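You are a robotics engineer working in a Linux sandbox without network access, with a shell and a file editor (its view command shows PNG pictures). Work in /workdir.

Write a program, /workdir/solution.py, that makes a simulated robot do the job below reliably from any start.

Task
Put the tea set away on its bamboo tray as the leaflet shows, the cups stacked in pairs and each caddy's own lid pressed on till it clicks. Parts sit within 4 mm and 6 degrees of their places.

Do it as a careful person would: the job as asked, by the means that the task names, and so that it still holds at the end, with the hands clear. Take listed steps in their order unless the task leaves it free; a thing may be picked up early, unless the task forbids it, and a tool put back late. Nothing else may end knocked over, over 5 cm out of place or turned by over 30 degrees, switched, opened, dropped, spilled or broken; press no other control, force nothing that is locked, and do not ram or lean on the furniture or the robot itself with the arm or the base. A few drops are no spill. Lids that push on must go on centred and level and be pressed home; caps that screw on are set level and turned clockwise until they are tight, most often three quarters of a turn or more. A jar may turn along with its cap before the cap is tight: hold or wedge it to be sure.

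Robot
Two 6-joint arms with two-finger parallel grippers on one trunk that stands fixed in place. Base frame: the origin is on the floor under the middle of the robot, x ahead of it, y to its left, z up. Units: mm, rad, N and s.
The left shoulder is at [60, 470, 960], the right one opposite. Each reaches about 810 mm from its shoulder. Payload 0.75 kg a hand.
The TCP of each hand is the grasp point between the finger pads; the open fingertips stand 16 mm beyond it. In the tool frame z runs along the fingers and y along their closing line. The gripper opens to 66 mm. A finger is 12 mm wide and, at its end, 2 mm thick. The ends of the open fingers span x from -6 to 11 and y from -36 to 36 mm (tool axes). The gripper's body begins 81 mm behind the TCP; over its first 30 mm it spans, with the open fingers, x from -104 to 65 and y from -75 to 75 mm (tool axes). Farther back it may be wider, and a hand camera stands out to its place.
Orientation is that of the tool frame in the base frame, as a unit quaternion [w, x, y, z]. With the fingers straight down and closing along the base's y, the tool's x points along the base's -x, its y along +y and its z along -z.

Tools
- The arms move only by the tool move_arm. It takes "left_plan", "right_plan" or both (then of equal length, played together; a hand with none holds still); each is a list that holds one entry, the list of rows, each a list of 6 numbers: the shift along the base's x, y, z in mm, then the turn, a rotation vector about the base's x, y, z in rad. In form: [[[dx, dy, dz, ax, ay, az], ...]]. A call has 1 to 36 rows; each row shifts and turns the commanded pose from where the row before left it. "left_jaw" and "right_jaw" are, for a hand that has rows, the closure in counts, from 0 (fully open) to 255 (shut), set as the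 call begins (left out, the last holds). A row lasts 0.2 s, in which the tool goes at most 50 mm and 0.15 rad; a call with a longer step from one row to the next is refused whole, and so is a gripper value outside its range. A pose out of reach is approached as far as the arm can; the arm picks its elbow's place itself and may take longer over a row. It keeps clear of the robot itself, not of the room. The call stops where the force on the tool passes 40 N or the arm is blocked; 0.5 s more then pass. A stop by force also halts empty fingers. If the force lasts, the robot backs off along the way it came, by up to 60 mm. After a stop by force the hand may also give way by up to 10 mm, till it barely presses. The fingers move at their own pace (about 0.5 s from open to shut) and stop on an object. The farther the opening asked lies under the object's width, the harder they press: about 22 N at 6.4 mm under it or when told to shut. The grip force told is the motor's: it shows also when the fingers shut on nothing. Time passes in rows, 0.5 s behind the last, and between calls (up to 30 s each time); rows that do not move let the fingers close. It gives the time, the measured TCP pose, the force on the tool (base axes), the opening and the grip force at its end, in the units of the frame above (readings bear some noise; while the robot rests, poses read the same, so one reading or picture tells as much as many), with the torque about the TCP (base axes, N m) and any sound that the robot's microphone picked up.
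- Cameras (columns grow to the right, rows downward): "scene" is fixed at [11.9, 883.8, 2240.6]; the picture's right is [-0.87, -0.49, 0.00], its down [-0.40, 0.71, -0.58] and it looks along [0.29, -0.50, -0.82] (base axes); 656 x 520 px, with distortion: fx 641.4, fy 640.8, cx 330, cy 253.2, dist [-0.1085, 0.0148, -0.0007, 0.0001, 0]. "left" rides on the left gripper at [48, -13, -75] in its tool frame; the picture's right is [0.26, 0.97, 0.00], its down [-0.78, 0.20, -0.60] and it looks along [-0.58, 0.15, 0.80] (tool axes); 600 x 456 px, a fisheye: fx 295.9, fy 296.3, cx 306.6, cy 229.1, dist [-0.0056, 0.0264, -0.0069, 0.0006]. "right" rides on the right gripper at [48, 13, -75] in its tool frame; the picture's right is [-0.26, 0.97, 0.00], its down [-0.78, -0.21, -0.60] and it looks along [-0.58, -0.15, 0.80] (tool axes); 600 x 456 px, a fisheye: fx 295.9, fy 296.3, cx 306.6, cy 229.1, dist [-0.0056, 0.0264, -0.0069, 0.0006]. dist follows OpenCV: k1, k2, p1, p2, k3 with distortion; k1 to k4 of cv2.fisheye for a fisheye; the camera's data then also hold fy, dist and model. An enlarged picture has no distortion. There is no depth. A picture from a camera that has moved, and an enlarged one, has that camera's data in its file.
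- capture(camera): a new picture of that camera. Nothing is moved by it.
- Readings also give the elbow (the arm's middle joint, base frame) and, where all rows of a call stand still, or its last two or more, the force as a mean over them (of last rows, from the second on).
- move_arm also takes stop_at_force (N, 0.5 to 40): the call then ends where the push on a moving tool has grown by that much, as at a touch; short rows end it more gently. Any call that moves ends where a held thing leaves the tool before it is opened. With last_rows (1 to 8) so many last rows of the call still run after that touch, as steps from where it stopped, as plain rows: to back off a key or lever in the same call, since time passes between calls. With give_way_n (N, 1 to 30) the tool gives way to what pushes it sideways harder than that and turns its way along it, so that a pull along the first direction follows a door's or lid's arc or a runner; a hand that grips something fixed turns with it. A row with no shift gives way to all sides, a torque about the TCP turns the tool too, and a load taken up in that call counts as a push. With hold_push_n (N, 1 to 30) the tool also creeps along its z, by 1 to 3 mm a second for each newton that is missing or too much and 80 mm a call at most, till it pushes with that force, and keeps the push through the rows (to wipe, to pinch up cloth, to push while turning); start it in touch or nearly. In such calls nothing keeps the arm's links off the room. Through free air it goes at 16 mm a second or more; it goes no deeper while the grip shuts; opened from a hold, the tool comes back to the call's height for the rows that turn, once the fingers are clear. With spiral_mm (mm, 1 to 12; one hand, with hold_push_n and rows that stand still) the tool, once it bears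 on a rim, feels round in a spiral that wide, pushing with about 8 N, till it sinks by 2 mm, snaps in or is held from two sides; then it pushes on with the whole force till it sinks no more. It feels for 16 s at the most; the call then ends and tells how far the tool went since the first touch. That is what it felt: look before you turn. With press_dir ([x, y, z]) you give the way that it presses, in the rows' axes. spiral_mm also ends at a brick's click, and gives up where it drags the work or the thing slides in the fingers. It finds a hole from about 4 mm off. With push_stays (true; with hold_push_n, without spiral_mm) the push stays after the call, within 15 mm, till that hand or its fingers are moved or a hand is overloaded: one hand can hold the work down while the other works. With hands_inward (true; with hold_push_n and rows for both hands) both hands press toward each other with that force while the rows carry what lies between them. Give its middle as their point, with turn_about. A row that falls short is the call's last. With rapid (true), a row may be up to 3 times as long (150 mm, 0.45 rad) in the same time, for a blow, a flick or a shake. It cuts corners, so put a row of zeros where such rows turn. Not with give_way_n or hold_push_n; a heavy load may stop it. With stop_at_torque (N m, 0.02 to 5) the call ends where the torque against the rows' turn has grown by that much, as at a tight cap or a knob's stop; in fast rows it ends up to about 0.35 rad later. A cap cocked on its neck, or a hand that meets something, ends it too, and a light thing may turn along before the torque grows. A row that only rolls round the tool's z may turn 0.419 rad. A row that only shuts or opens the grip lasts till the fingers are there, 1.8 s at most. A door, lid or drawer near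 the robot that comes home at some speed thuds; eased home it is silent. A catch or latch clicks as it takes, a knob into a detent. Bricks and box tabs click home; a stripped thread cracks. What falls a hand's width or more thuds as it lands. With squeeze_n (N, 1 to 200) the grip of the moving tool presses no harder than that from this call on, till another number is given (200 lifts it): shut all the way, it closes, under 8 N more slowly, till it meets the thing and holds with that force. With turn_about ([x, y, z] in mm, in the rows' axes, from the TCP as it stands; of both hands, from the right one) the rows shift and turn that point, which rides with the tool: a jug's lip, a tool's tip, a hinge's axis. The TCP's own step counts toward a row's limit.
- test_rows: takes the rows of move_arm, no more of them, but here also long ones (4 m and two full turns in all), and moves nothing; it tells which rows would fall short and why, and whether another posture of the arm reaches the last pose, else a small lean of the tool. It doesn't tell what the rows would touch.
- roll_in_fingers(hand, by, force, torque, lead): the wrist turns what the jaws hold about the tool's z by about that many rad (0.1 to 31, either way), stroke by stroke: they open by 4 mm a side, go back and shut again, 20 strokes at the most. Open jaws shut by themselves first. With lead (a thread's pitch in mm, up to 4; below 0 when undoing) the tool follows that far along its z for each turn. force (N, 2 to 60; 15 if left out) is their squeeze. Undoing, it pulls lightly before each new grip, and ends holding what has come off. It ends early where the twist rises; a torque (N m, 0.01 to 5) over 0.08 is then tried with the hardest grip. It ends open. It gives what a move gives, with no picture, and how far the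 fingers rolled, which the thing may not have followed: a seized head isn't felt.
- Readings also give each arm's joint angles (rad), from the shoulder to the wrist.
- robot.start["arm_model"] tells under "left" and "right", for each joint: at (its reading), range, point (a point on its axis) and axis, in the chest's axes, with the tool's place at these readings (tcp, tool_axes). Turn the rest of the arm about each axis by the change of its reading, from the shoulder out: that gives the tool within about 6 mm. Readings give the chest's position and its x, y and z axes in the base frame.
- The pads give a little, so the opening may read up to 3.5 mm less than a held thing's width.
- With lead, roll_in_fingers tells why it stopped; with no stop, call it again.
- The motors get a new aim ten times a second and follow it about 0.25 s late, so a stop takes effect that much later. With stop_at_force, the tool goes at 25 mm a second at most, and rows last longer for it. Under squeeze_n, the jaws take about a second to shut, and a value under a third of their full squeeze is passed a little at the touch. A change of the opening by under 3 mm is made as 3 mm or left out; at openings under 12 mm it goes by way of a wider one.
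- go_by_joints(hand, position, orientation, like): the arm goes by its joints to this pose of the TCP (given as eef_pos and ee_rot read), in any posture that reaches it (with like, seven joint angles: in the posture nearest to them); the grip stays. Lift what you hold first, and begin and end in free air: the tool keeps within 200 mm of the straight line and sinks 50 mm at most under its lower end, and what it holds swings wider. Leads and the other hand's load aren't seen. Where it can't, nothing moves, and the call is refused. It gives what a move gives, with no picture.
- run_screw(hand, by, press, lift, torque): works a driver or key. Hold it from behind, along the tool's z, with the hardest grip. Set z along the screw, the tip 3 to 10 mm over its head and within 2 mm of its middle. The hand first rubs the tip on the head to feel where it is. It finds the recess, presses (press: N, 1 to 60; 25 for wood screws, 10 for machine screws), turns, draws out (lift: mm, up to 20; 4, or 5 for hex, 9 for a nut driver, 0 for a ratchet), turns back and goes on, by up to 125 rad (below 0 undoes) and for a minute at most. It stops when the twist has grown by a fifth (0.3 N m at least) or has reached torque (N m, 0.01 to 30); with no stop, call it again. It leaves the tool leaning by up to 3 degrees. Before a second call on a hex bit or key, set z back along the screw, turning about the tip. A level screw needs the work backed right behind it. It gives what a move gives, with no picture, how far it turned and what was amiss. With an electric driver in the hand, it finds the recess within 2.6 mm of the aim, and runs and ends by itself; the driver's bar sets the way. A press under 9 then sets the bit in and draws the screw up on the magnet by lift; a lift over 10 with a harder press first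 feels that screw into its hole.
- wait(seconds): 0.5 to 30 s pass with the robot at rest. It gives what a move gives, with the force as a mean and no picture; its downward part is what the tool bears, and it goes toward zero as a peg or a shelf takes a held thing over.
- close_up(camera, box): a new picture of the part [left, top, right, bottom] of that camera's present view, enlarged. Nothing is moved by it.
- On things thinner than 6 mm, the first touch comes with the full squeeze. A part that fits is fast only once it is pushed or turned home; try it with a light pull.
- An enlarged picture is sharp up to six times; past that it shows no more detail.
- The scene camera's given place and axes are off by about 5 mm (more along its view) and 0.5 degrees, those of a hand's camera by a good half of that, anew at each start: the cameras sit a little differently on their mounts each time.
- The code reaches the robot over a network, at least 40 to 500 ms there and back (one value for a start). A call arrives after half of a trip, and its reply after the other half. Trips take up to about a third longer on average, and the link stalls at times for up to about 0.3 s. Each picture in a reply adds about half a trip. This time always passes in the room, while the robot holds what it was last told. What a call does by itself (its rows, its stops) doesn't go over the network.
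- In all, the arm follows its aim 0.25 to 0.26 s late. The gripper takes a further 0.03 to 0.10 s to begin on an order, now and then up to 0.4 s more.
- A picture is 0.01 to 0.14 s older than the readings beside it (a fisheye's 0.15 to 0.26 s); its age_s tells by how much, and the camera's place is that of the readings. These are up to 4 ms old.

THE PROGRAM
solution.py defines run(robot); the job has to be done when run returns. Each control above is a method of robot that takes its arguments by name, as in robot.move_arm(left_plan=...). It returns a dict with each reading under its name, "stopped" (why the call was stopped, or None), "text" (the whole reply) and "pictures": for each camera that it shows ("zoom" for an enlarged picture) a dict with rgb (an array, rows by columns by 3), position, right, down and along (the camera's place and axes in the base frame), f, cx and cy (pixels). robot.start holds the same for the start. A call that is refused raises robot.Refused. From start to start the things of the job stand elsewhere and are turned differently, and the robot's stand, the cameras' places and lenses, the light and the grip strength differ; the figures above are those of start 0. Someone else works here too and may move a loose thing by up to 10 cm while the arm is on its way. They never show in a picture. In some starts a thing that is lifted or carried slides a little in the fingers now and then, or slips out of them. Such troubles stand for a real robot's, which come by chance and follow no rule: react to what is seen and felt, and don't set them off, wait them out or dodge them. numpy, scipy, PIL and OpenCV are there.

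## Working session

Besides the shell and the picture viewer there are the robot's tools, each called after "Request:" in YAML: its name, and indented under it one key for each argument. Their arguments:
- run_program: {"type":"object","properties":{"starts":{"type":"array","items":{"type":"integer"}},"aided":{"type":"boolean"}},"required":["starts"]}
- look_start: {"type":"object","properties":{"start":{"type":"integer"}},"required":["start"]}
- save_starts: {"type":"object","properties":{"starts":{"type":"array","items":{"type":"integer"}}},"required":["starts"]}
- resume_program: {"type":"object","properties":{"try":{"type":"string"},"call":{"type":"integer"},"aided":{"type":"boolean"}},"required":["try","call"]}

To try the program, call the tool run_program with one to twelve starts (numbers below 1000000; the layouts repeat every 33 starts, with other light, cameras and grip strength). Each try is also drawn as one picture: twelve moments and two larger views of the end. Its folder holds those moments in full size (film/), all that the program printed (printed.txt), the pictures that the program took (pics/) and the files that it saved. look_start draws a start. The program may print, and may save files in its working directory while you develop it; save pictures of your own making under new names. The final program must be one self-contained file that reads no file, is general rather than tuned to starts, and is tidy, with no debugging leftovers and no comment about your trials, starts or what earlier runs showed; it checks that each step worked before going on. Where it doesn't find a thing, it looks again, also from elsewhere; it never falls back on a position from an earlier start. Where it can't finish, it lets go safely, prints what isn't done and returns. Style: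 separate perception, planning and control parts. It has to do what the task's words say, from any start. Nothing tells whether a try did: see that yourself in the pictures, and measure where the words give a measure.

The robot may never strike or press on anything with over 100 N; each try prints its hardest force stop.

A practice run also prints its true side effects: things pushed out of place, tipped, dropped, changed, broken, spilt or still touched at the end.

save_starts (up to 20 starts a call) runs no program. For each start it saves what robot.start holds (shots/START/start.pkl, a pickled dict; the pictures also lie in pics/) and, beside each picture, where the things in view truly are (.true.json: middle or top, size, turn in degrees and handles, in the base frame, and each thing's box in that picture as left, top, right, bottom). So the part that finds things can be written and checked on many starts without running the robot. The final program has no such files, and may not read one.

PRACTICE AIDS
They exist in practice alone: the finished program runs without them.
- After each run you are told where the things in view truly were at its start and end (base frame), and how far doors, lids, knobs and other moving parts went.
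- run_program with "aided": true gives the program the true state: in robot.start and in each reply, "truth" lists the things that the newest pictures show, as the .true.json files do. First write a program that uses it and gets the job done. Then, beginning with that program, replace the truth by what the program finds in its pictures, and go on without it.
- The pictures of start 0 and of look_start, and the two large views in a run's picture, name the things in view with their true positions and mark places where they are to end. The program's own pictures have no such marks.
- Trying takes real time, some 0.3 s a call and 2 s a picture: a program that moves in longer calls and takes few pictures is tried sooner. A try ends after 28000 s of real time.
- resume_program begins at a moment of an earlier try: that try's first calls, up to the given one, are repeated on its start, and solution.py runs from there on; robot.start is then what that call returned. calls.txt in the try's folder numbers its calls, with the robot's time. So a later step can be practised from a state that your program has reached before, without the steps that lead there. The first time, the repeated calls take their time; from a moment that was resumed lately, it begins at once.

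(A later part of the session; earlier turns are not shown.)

```bash
cd /workdir; cut -c1-250 runs/005_start4/printed.txt; ls runs/005_start4 runs/005_start4/pics | grep -v json | tr '\n' ' '; python3 -c "
import cv2,numpy as np,glob
d='runs/005_start4/pics/'
F=sorted(glob.glob(d+'*.png'))[3:]
I=[cv2.resize(cv2.imread(f),(600,456)) for f in F]
g=lambda a:np.clip((a/255.)**0.7*280,0,255).astype('uint8')
while len(I)%3: I.append(I[0]*0)
cv2.imwrite('view/a.png',g(np.vstack([np.hstack(I[i:i+3]) for i in range(0,len(I),3)])))
"
```

```text
 left [400 200 950] err [-1.3  0.8 -4.8] [0.04 1.45 0.48] None [8.2, -7.6, -0.2] 2.3 []
time: 2.3
left_eef_pos: [398.7, 200.8, 945.2]
left_ee_rot: [-0.012, 0.338, 0.941, -0.004]
left_wrist_force: [8.2, -7.6, -0.2]
left_mean force: [8.78, -7.05, 0.16]
left_moment: [0.17, 0.15, -0.01]
left_grip_width: 66.0
left_grasp_force: 0.1
left_joint angles: [0.665, 0.311, 0.0, 1.538, 0.016, 1.314, -0.031]
left_elbow: [177.0, 378.0, 1227.0]
right_eef_pos: [330.1, -123.7, 1033.3]
right_ee_rot: [-0.005, -0.003, 1.0, -0.006]
right_wrist_force: [-1.1, -2.5, -1.2]
right_mean force: [-1.55, -1.67, -0.97]
right_moment: [0.03, -0.06, -0.06]
right_grip_width: 66.0
right_grasp_force: 0.0
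right_joint angles: [0.908, 0.288, 0.0, 1.274, 0.0, 1.595, 0.902]
right_elbow: [147.9, -358.0, 1231.1]
left joints allow a turn about the tool's z of: [2.967, -2.967]
chest position: [-0.0, 0.2, 960.2]
chest axes: [[1.0, 0.0, 0.0], [0.0, 1.0, 0.0], [0.0, 0.0, 1.0]]
same left [400 200 950] err [-1.5  0.9 -4.7] [0.04 1.45 0.48] None [7.5, -6.5, -0.4] 4.3 []
same left [400 200 950] err [-1.6  1.  -4.6] [0.04 1.45 0.48] None [7.9, -5.6, 0.0] 5.7 []
x+1 left [401 200 950] err [-2.6  1.  -4.5] [0.04 1.45 0.48] None [1.8, -2.5, -1.5] 7.2 []
x+1 left [402 200 950] err [-3.   0.4 -3.5] [0.   1.34 0.38] None [-2.6, 2.5, -3.9] 8.7 []
x+1 left [403 200 950] err [-3.5  0.7 -3.2] [-0.15  1.27  0.38] None [-1.6, 1.7, -2.1] 10.1 []
x+1 left [404 200 950] err [-2.6  0.8 -1.5] [-0.22  1.06  0.38] None [-3.4, 2.8, -2.0] 11.5 []
x-1 left [403 200 950] err [-1.5  0.8 -1.3] [-0.22  1.06  0.38] None [-0.9, 1.5, -0.4] 13.0 []
x-1 left [402 200 950] err [-0.5  0.7 -1.3] [-0.22  1.06  0.38] None [2.1, -1.7, 1.2] 14.4 []
x-1 left [401 200 950] err [ 0.5  0.7 -1.3] [-0.33  1.1   0.38] None [3.9, -2.6, 1.4] 15.8 []
x-1 left [400 200 950] err [ 1.1  0.9 -1.6] [-0.29  1.2   0.38] None [7.1, -4.3, 1.0] 17.3 []
x-1 left [399 200 950] err [ 1.9  1.  -1.6] [-0.29  1.2   0.38] None [6.6, -5.2, 0.1] 18.7 []
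x-1 left [398 200 950] err [ 1.5  0.5 -2.3] [-0.25  1.31  0.27] None [8.5, -5.7, -0.3] 20.2 []
z+1 left [398 200 951] err [ 1.3  0.6 -3.2] [-0.25  1.31  0.27] None [6.5, -4.8, 0.4] 21.7 []
z+1 left [398 200 952] err [ 1.   0.4 -4.1] [-0.25  1.31  0.27] None [3.4, -2.9, -1.5] 23.1 []
z+1 left [398 200 953] err [ 0.8  0.6 -5. ] [-0.21  1.42  0.38] None [6.0, -4.9, -1.7] 24.5 []
z+1 left [398 200 954] err [-0.3  0.9 -5.7] [-0.07  1.49  0.38] None [3.5, -2.2, -3.2] 26.0 []
z+1 left [398 200 955] err [-0.3  0.9 -6.4] [-0.07  1.49  0.38] None [4.1, -3.1, -2.6] 27.5 []
z+1 left [398 200 956] err [-0.8  1.  -7.1] [0.12 1.66 0.23] None [3.8, -2.7, -4.5] 28.9 []
z-1 left [398 200 955] err [-0.7  1.  -5.7] [-0.03  1.6   0.38] None [2.5, -0.7, -3.8] 30.3 []
z-1 left [398 200 954] err [-1.   1.1 -4.5] [-0.03  1.6   0.38] None [4.5, -3.8, -0.9] 31.8 []
z-1 left [398 200 953] err [-1.   1.  -3.3] [-0.07  1.49  0.38] None [3.9, -3.2, 0.1] 33.2 []
z-1 left [398 200 952] err [ 0.   0.4 -2.3] [-0.25  1.31  0.38] None [5.4, -4.2, 0.8] 34.7 []
z-1 left [398 200 951] err [-0.1  0.4 -1.3] [-0.25  1.31  0.38] None [5.4, -3.7, 2.0] 36.1 []
z-1 left [398 200 950] err [-0.8  0.9 -1.5] [-0.25  1.31  0.38] None [6.8, -4.9, 0.9] 37.5 []
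z-1 left [398 200 949] err [-0.7  0.8 -0.9] [-0.29  1.2   0.38] None [6.6, -4.8, 1.0] 39.0 []
z-1 left [398 200 948] err [-0.7  0.7 -0.8] [-0.33  1.1   0.38] None [4.9, -3.8, 1.6] 40.4 []
 left [500  50 950] err [-3.9  3.5 -2.2] [-0.05  1.11 -0.55] None [-7.0, 7.2, -0.3] 43.1 []
 left [560   0 900] err [-3.   1.6 -2.5] [-0.4   0.85 -0.61] None [-15.3, 12.8, -1.6] 46.2 []
 left [420 200 950] err [-0.4 -2.2 -5. ] [-0.43  1.5  -0.13] None [8.4, -6.9, -0.9] 50.2 []
 right [ 530 -150  950] err [-1.9 -3.1 -1.1] [0.43 0.45 0.1 ] None [0.2, -0.8, 1.4] 53.1 []
{'stopped': None, 'text': 'right hand would fall short: row 1, 2 (row 1: the arm is stretched; short by 52.0 mm and 0.0 rad; no clear posture reaches the last pose from here)', 'right hand would fall short': 'row 1, 2 (row 1: the arm is stretched; sh
runs/005_start4: calls.txt film film.png log.pkl pics printed.txt solution.py  runs/005_start4/pics: 000_left.png 000_right.png 000_scene.png 002_zoom.png 037_left.png 038_scene.png 040_left.png 041_scene.png 045_right.png 046_scene.png 047_zoom.png 048_zoom.png 049_zoom.png 
```

View /workdir/view/a.png

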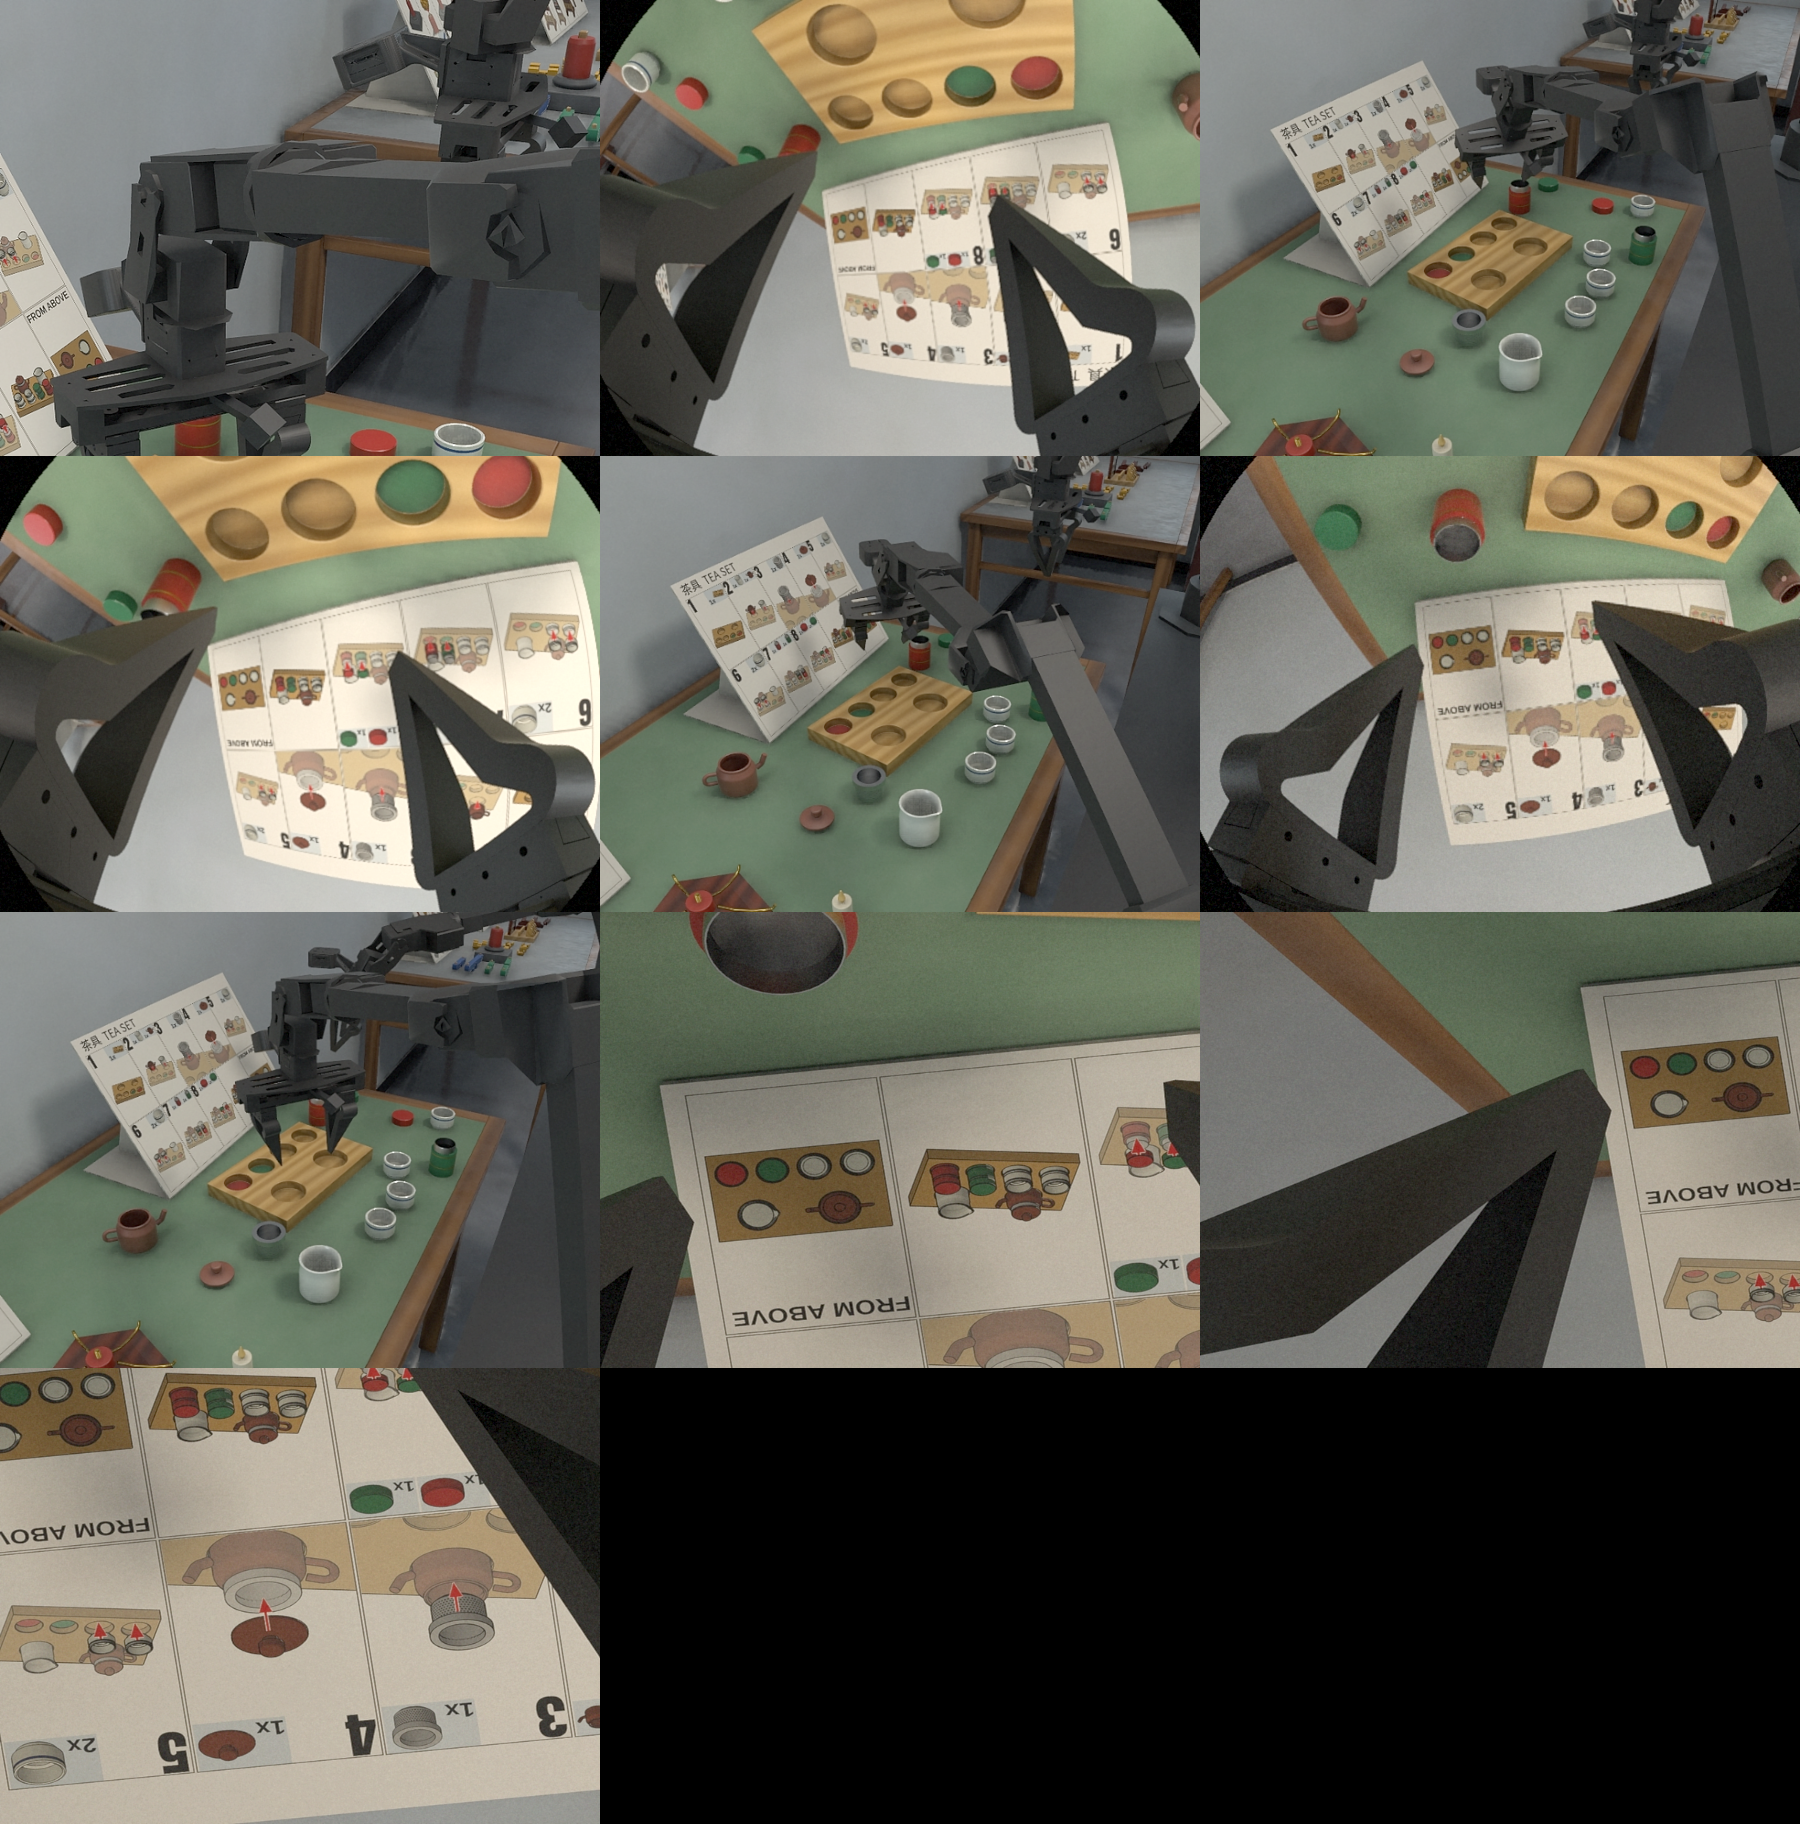

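```bash
cd /workdir
cat > solution.py <<'E'
import numpy as np, cv2, pickle
from scipy.spatial.transform import Rotation as Rot
LOG=[]
def pose(r,h):
    q=r[h+'_ee_rot']; return np.array(r[h+'_eef_pos'],float), Rot.from_quat([q[1],q[2],q[3],q[0]]).as_matrix()
def frame(az,tilt,roll=0):
    R0=np.diag([-1.,1,-1])
    return Rot.from_euler('z',az,degrees=True).as_matrix()@Rot.from_euler('y',-tilt,degrees=True).as_matrix()@R0@Rot.from_euler('z',roll,degrees=True).as_matrix()
def proj(p,X):
    R=np.array([p['right'],p['down'],p['along']]); c=R@(np.array(X)-p['position'])
    x,y=c[:2]/c[2]; r2=x*x+y*y; k=1+p['dist'][0]*r2+p['dist'][1]*r2*r2
    return np.array([p['f']*x*k+p['cx'],p['fy']*y*k+p['cy']]),c[2]
def run(robot):
    cmd={h:list(pose(robot.start,h)) for h in ('left','right')}
    S=robot.start['pictures']['scene']
    def go(h,p,R,still=2,tag='',**kw):
        dp=np.array(p)-cmd[h][0]; dr=Rot.from_matrix(R@cmd[h][1].T).as_rotvec()
        n=int(max(1,np.ceil(np.linalg.norm(dp)/30),np.ceil(np.linalg.norm(dr)/0.12)))
        rows=[list(map(float,np.r_[dp,dr]/n))]*n+[[0]*6]*still
        r=robot.move_arm(**{h+'_plan':[rows]},**kw)
        cmd[h]=[np.array(p,float),R]
        pm,Rm=pose(r,h)
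        print(tag,h,np.round(p,1),'err',np.round(pm-p,1),np.round(np.degrees(Rot.from_matrix(Rm@R.T).as_rotvec()),2),r['stopped'])
        return r
    def zoom(X,size,tag,extra=None):
        u,d=proj(S,X); w=max(109,size*S['f']/d)/2; h=w*520/656
        u=np.clip(u,[w,h],[655-w,519-h])
        r=robot.close_up(camera='scene',box=[int(u[0]-w),int(u[1]-h),int(u[0]+w),int(u[1]+h)])
        LOG.append((tag,r['pictures']['zoom'],extra))
    seen=set()
    for t in robot.start['truth']:
        if t['name'] in seen or 'cand' in t['name']: continue
        seen.add(t['name']); zoom(t['centre'],t['size'][0]*1.35,t['name'],t)
    if S['position'][1]>0:
        P=np.array([400,300,1000.]); v=P+[0,0,50]-S['position']; v/=np.linalg.norm(v)
        z=np.array([0,0,-1.]); z-=v*(v@z); z/=np.linalg.norm(z)
        for k,(x,jaw) in enumerate([(-v,0),(-v,255),(np.cross(v,z),0),(-np.cross(v,z),0)]):
            R=np.c_[x,np.cross(z,x),z]
            if k==3: go('left',P,np.c_[-v,np.cross(z,-v),z])
            r=go('left',P,R,still=4,left_jaw=jaw)
            zoom(P-60*z,290,'grip%d'%k,pose(r,'left'))
    pickle.dump(LOG,open('log.pkl','wb'))
E
```

```text
(no output)
```

Request:
run_program:
  starts: [4,6]
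  aided: true

```text
start 4: the program ran to its end; ended at 26 s after 19 calls; force stops 0; side effects: none; picture: runs/006_start4/film.png
truly, at the start (base frame, mm): bamboo tea tray middle [531.0, 19.0, 753.0], turned 81.0 degrees; small clay pot middle [657.0, 278.0, 765.0], turned -122.0 degrees; steel infuser middle [475.0, 203.0, 759.0], turned -14.0 degrees; clay pot lid middle [512.0, 284.0, 753.0], turned 117.0 degrees; small pitcher middle [376.0, 243.0, 771.0], turned -7.0 degrees; tasting cup middle [346.0, 93.0, 756.0], turned -178.0 degrees; tasting cup middle [343.0, 11.0, 756.0], turned 2.0 degrees; tasting cup middle [377.0, -71.0, 756.0], turned 101.0 degrees; tasting cup middle [351.0, -271.0, 756.0], turned 16.0 degrees; green caddy middle [308.0, -113.0, 771.0], turned 0.0 degrees; red caddy middle [576.0, -177.0, 771.0], turned 92.0 degrees; green caddy lid middle [562.0, -291.0, 748.0], turned -165.0 degrees; red caddy lid middle [427.0, -254.0, 748.0], turned 137.0 degrees; battery candle middle [388.0, 415.0, 775.0], turned -90.0 degrees; candle cup middle [373.0, 485.0, 757.0], turned -90.0 degrees
truly, at the end (base frame, mm): bamboo tea tray middle [531.0, 19.0, 753.0], turned 81.0 degrees; small clay pot middle [657.0, 278.0, 765.0], turned -122.0 degrees; steel infuser middle [475.0, 203.0, 759.0], turned -14.0 degrees; clay pot lid middle [512.0, 284.0, 753.0], turned 117.0 degrees; small pitcher middle [376.0, 243.0, 771.0], turned -7.0 degrees; tasting cup middle [346.0, 93.0, 756.0], turned -178.0 degrees; tasting cup middle [343.0, 11.0, 756.0], turned 2.0 degrees; tasting cup middle [377.0, -71.0, 756.0], turned 101.0 degrees; tasting cup middle [351.0, -271.0, 756.0], turned 16.0 degrees; green caddy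 middle [308.0, -113.0, 771.0], turned 0.0 degrees; red caddy middle [576.0, -177.0, 771.0], turned 92.0 degrees; green caddy lid middle [562.0, -291.0, 748.0], turned -165.0 degrees; red caddy lid middle [427.0, -254.0, 748.0], turned 137.0 degrees; battery candle middle [388.0, 415.0, 775.0], turned -90.0 degrees; candle cup middle [373.0, 485.0, 757.0], turned -90.0 degrees; lantern roof middle [528.0, 490.0, 772.0], turned -80.0 degrees
 left [ 400.  300. 1000.] err [ 0.6 -1.8  4.6] [-0.95  0.56  0.84] None
 left [ 400.  300. 1000.] err [ 0.  -1.1  2.2] [-0.76  1.06  0.44] None
 left [ 400.  300. 1000.] err [-0.2  1.2  3.5] [0.93 1.46 0.73] None
 left [ 400.  300. 1000.] err [ 0.4 -1.7  0. ] [-0.38  1.55  0.29] None
 left [ 400.  300. 1000.] err [ 1.5  0.1 -3.1] [ 0.24  0.57 -0.31] None

start 6: the program ran to its end; ended at 4 s after 10 calls; force stops 0; side effects: none; picture: runs/006_start6/film.png
truly, at the start (base frame, mm): bamboo tea tray middle [538.0, 23.0, 753.0], turned -90.0 degrees; small clay pot middle [548.0, 240.0, 765.0], turned -50.0 degrees; steel infuser middle [398.0, 96.0, 759.0], turned -157.0 degrees; clay pot lid middle [566.0, -164.0, 753.0], turned 84.0 degrees; small pitcher middle [425.0, 269.0, 771.0], turned -156.0 degrees; tasting cup middle [404.0, 173.0, 756.0], turned -168.0 degrees; tasting cup middle [367.0, -89.0, 756.0], turned -85.0 degrees; tasting cup middle [394.0, -267.0, 756.0], turned -173.0 degrees; tasting cup middle [316.0, -314.0, 756.0], turned 145.0 degrees; green caddy middle [478.0, -263.0, 771.0], turned 144.0 degrees; red caddy middle [669.0, -198.0, 771.0], turned 114.0 degrees; green caddy lid middle [430.0, -164.0, 748.0], turned -45.0 degrees; red caddy lid middle [420.0, -347.0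, 748.0], turned 44.0 degrees; battery candle middle [438.0, 365.0, 775.0], turned -90.0 degrees
truly, at the end (base frame, mm): bamboo tea tray middle [538.0, 23.0, 753.0], turned -90.0 degrees; small clay pot middle [548.0, 240.0, 765.0], turned -50.0 degrees; steel infuser middle [398.0, 96.0, 759.0], turned -157.0 degrees; clay pot lid middle [566.0, -164.0, 753.0], turned 84.0 degrees; small pitcher middle [425.0, 269.0, 771.0], turned -156.0 degrees; tasting cup middle [404.0, 173.0, 756.0], turned -168.0 degrees; tasting cup middle [367.0, -89.0, 756.0], turned -85.0 degrees; tasting cup middle [394.0, -267.0, 756.0], turned -173.0 degrees; tasting cup middle [316.0, -314.0, 756.0], turned 145.0 degrees; green caddy middle [478.0, -263.0, 771.0], turned 144.0 degrees; red caddy middle [669.0, -198.0, 771.0], turned 114.0 degrees; green caddy lid middle [430.0, -164.0, 748.0], turned -45.0 degrees; red caddy lid middle [420.0, -347.0, 748.0], turned 44.0 degrees; battery candle middle [438.0, 365.0, 775.0], turned -90.0 degrees
```

```bash
cd /workdir; cat > dev/gripview.py <<'E'
import pickle,numpy as np,cv2
L=pickle.load(open('runs/006_start4/log.pkl','rb'))
def proj(p,X):
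    R=np.array([p['right'],p['down'],p['along']]); c=(np.array(X)-p['position'])@R.T
    return c[...,:2]/c[...,2:]*p['f']+[p['cx'],p['cy']]
out=[]
for tag,p,e in L:
    if not tag.startswith('grip'): continue
    P,R=e; k=int(tag[-1]); ax=1 if k<2 else 0
    s=3.2
    a=np.arange(-120,120,1/s); z=np.arange(-170,40,1/s)
    A,Z=np.meshgrid(a,z)
    X=P+A[...,None]*R[:,ax]+Z[...,None]*R[:,2]
    u=proj(p,X).astype('float32')
    im=cv2.remap(p['rgb'][:,:,::-1],u[...,0],u[...,1],cv2.INTER_CUBIC)
    im=np.clip((im/255.)**0.55*330,0,255).astype('uint8')
    for g in range(-120,121,20):
        for h in range(-160,41,20): cv2.drawMarker(im,(int((g+120)*s),int((h+170)*s)),(0,0,255) if g and h else (0,255,255),0,6,1)
        cv2.putText(im,str(g),(int((g+120)*s)-10,12),0,0.4,(0,255,255))
    for h in range(-160,41,20): cv2.putText(im,str(h),(2,int((h+170)*s)),0,0.4,(0,255,255))
    out.append(im)
cv2.imwrite('view/a.png',np.vstack([np.hstack(out[:2]),np.hstack(out[2:])]))
E
python3 dev/gripview.py
```

```text
(no output)
```

View /workdir/view/a.png

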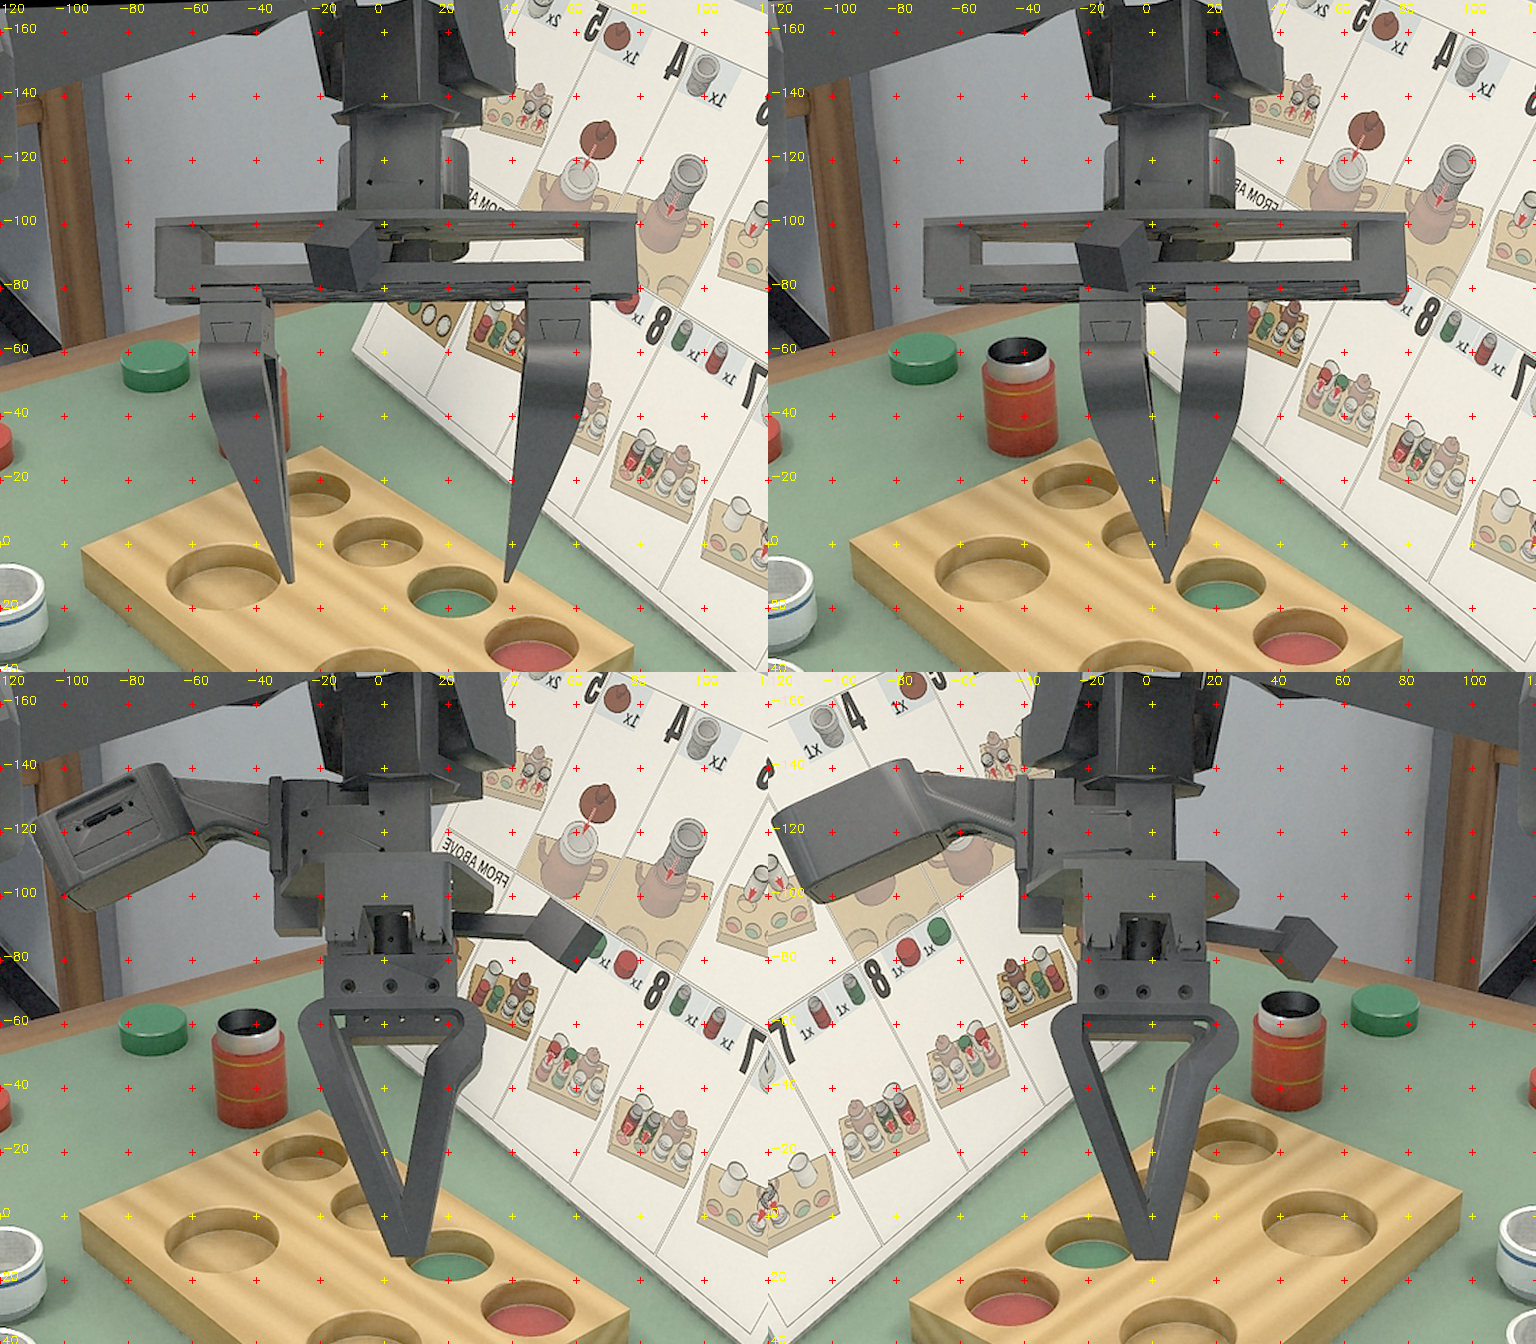

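```bash
cd /workdir
cat > dev/meas.py <<'E'
import pickle,numpy as np,cv2,sys
from scipy.optimize import minimize
from scipy import ndimage as ni
def proj(p,X):
    R=np.array([p['right'],p['down'],p['along']]); c=(np.array(X)-p['position'])@R.T
    return c[...,:2]/c[...,2:]*p['f']+[p['cx'],p['cy']]
top={'small clay pot':(23,50),'steel infuser':(24,39),'clay pot lid':(24,11),'small pitcher':(27,62),'tasting cup':(23,32),'red caddy':(18.5,62),'red caddy lid':(22.5,16)}
out=[]
for run in sys.argv[1:]:
  L=pickle.load(open(f'runs/{run}/log.pkl','rb'))
  for tag,p,e in L:
    if tag not in top: continue
    c=np.array(e['centre']);c[2]=740
    v=c+[0,0,20]-p['position']; el=np.arctan2(-v[2],np.hypot(*v[:2])); d=np.r_[v[:2]/np.hypot(*v[:2]),0]; s_=np.cross(d,[0,0,1])
    up=np.cross(s_,v/np.linalg.norm(v))
    s=7.
    a=np.arange(-36,36,1/s); z=np.arange(74,-22,-1/s)
    A,Z=np.meshgrid(a,z)
    u=proj(p,c+A[...,None]*s_+Z[...,None]*up).astype('float32')
    im=cv2.remap(p['rgb'][:,:,::-1],u[...,0],u[...,1],cv2.INTER_CUBIC)
    im=np.clip((im/255.)**0.7*330,0,255).astype('uint8')
    for g in range(-30,31,10):
        for h in range(-20,71,10): cv2.drawMarker(im,(int((g+36)*s),int((74-h)*s)),(0,0,255) if g and h else (0,255,255),0,6,1)
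    cv2.putText(im,'el %.1f'%np.degrees(el),(5,20),0,0.6,(0,255,255))
    out.append(im)
while len(out)%4: out.append(out[0]*0)
cv2.imwrite('view/a.png',np.vstack([np.hstack(out[i:i+4]) for i in range(0,len(out),4)]))
E
python3 dev/meas.py 006_start4
```

```text
(no output)
```

View /workdir/view/a.png

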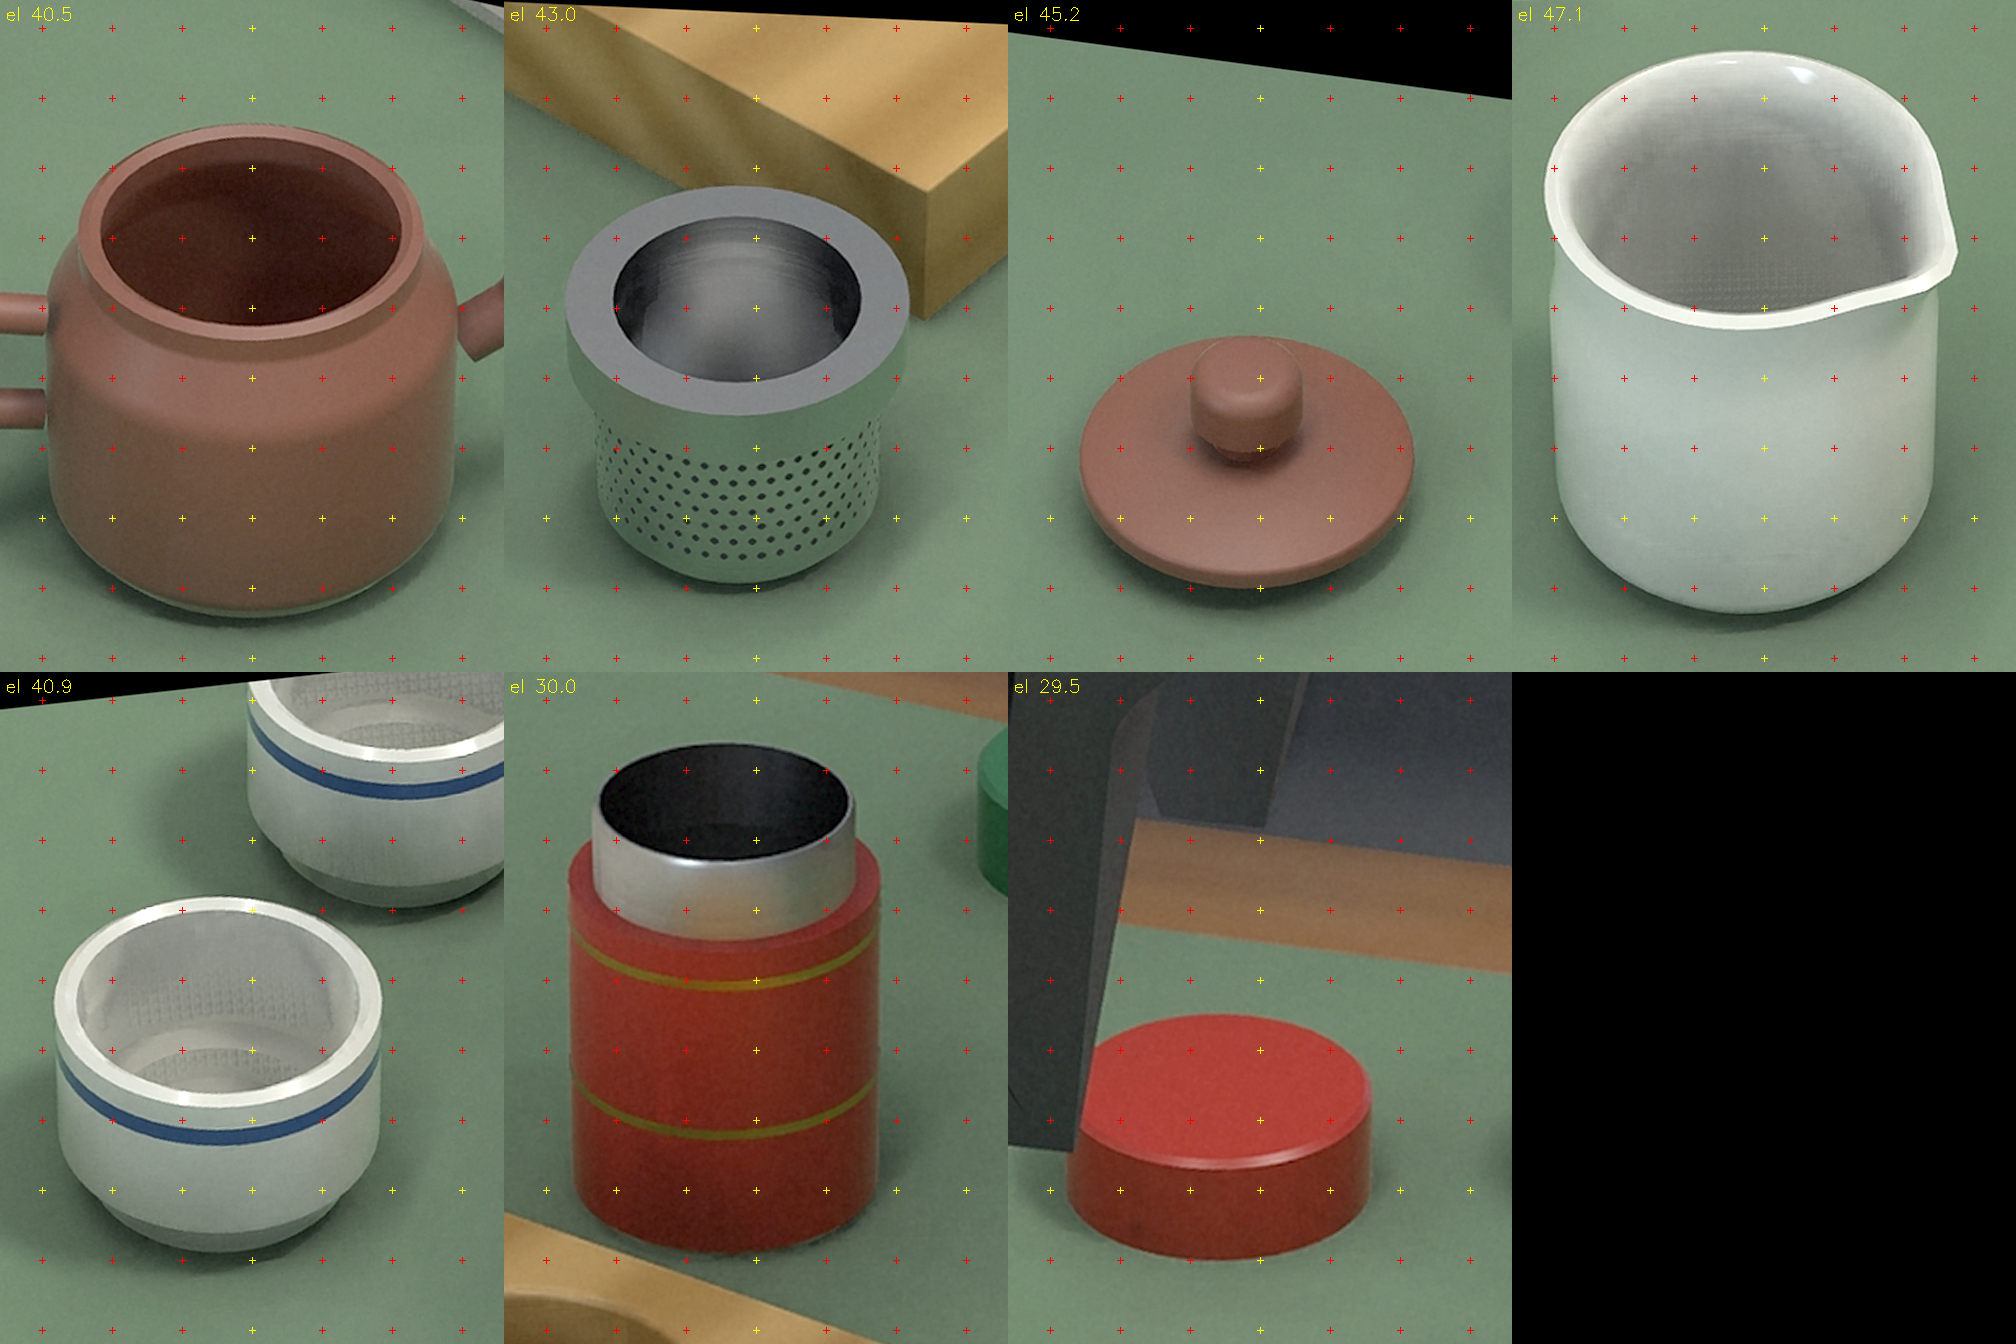

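```bash
cd /workdir; cat > dev/traymeas.py <<'E'
import pickle,numpy as np,cv2,sys
from scipy.optimize import least_squares
from scipy.spatial.transform import Rotation as Rot
def proj(p,X):
    R=np.array([p['right'],p['down'],p['along']]); c=(np.array(X)-p['position'])@R.T
    return c[...,:2]/c[...,2:]*p['f']+[p['cx'],p['cy']]
out=[]
for run in ['006_start4','006_start6']:
  L=pickle.load(open(f'runs/{run}/log.pkl','rb'))
  for tag,p,e in L:
    if 'tray' not in tag: continue
    c=np.array(e['centre']);c[2]=766
    R=Rot.from_euler('z',e['yaw'],degrees=True).as_matrix()
    s=4.
    A,B=np.meshgrid(np.arange(-150,150,1/s),np.arange(110,-110,-1/s))
    u=proj(p,c+A[...,None]*R[:,0]+B[...,None]*R[:,1]).astype('float32')
    im=cv2.remap(p['rgb'][:,:,::-1],u[...,0],u[...,1],cv2.INTER_CUBIC)
    im=np.clip((im/255.)**0.7*330,0,255).astype('uint8')
    for g in range(-140,141,20):
        for h in range(-100,101,20): cv2.drawMarker(im,(int((g+150)*s),int((110-h)*s)),(0,0,255) if g and h else (255,0,0),0,6,1)
    out.append(im); print(R.T@(p['position']-c))
cv2.imwrite('view/a.png',out[0])
E
python3 dev/traymeas.py
```

```text
[648.83203946 486.18544257 575.6       ]
[ 734.  -404.7  557.4]
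```

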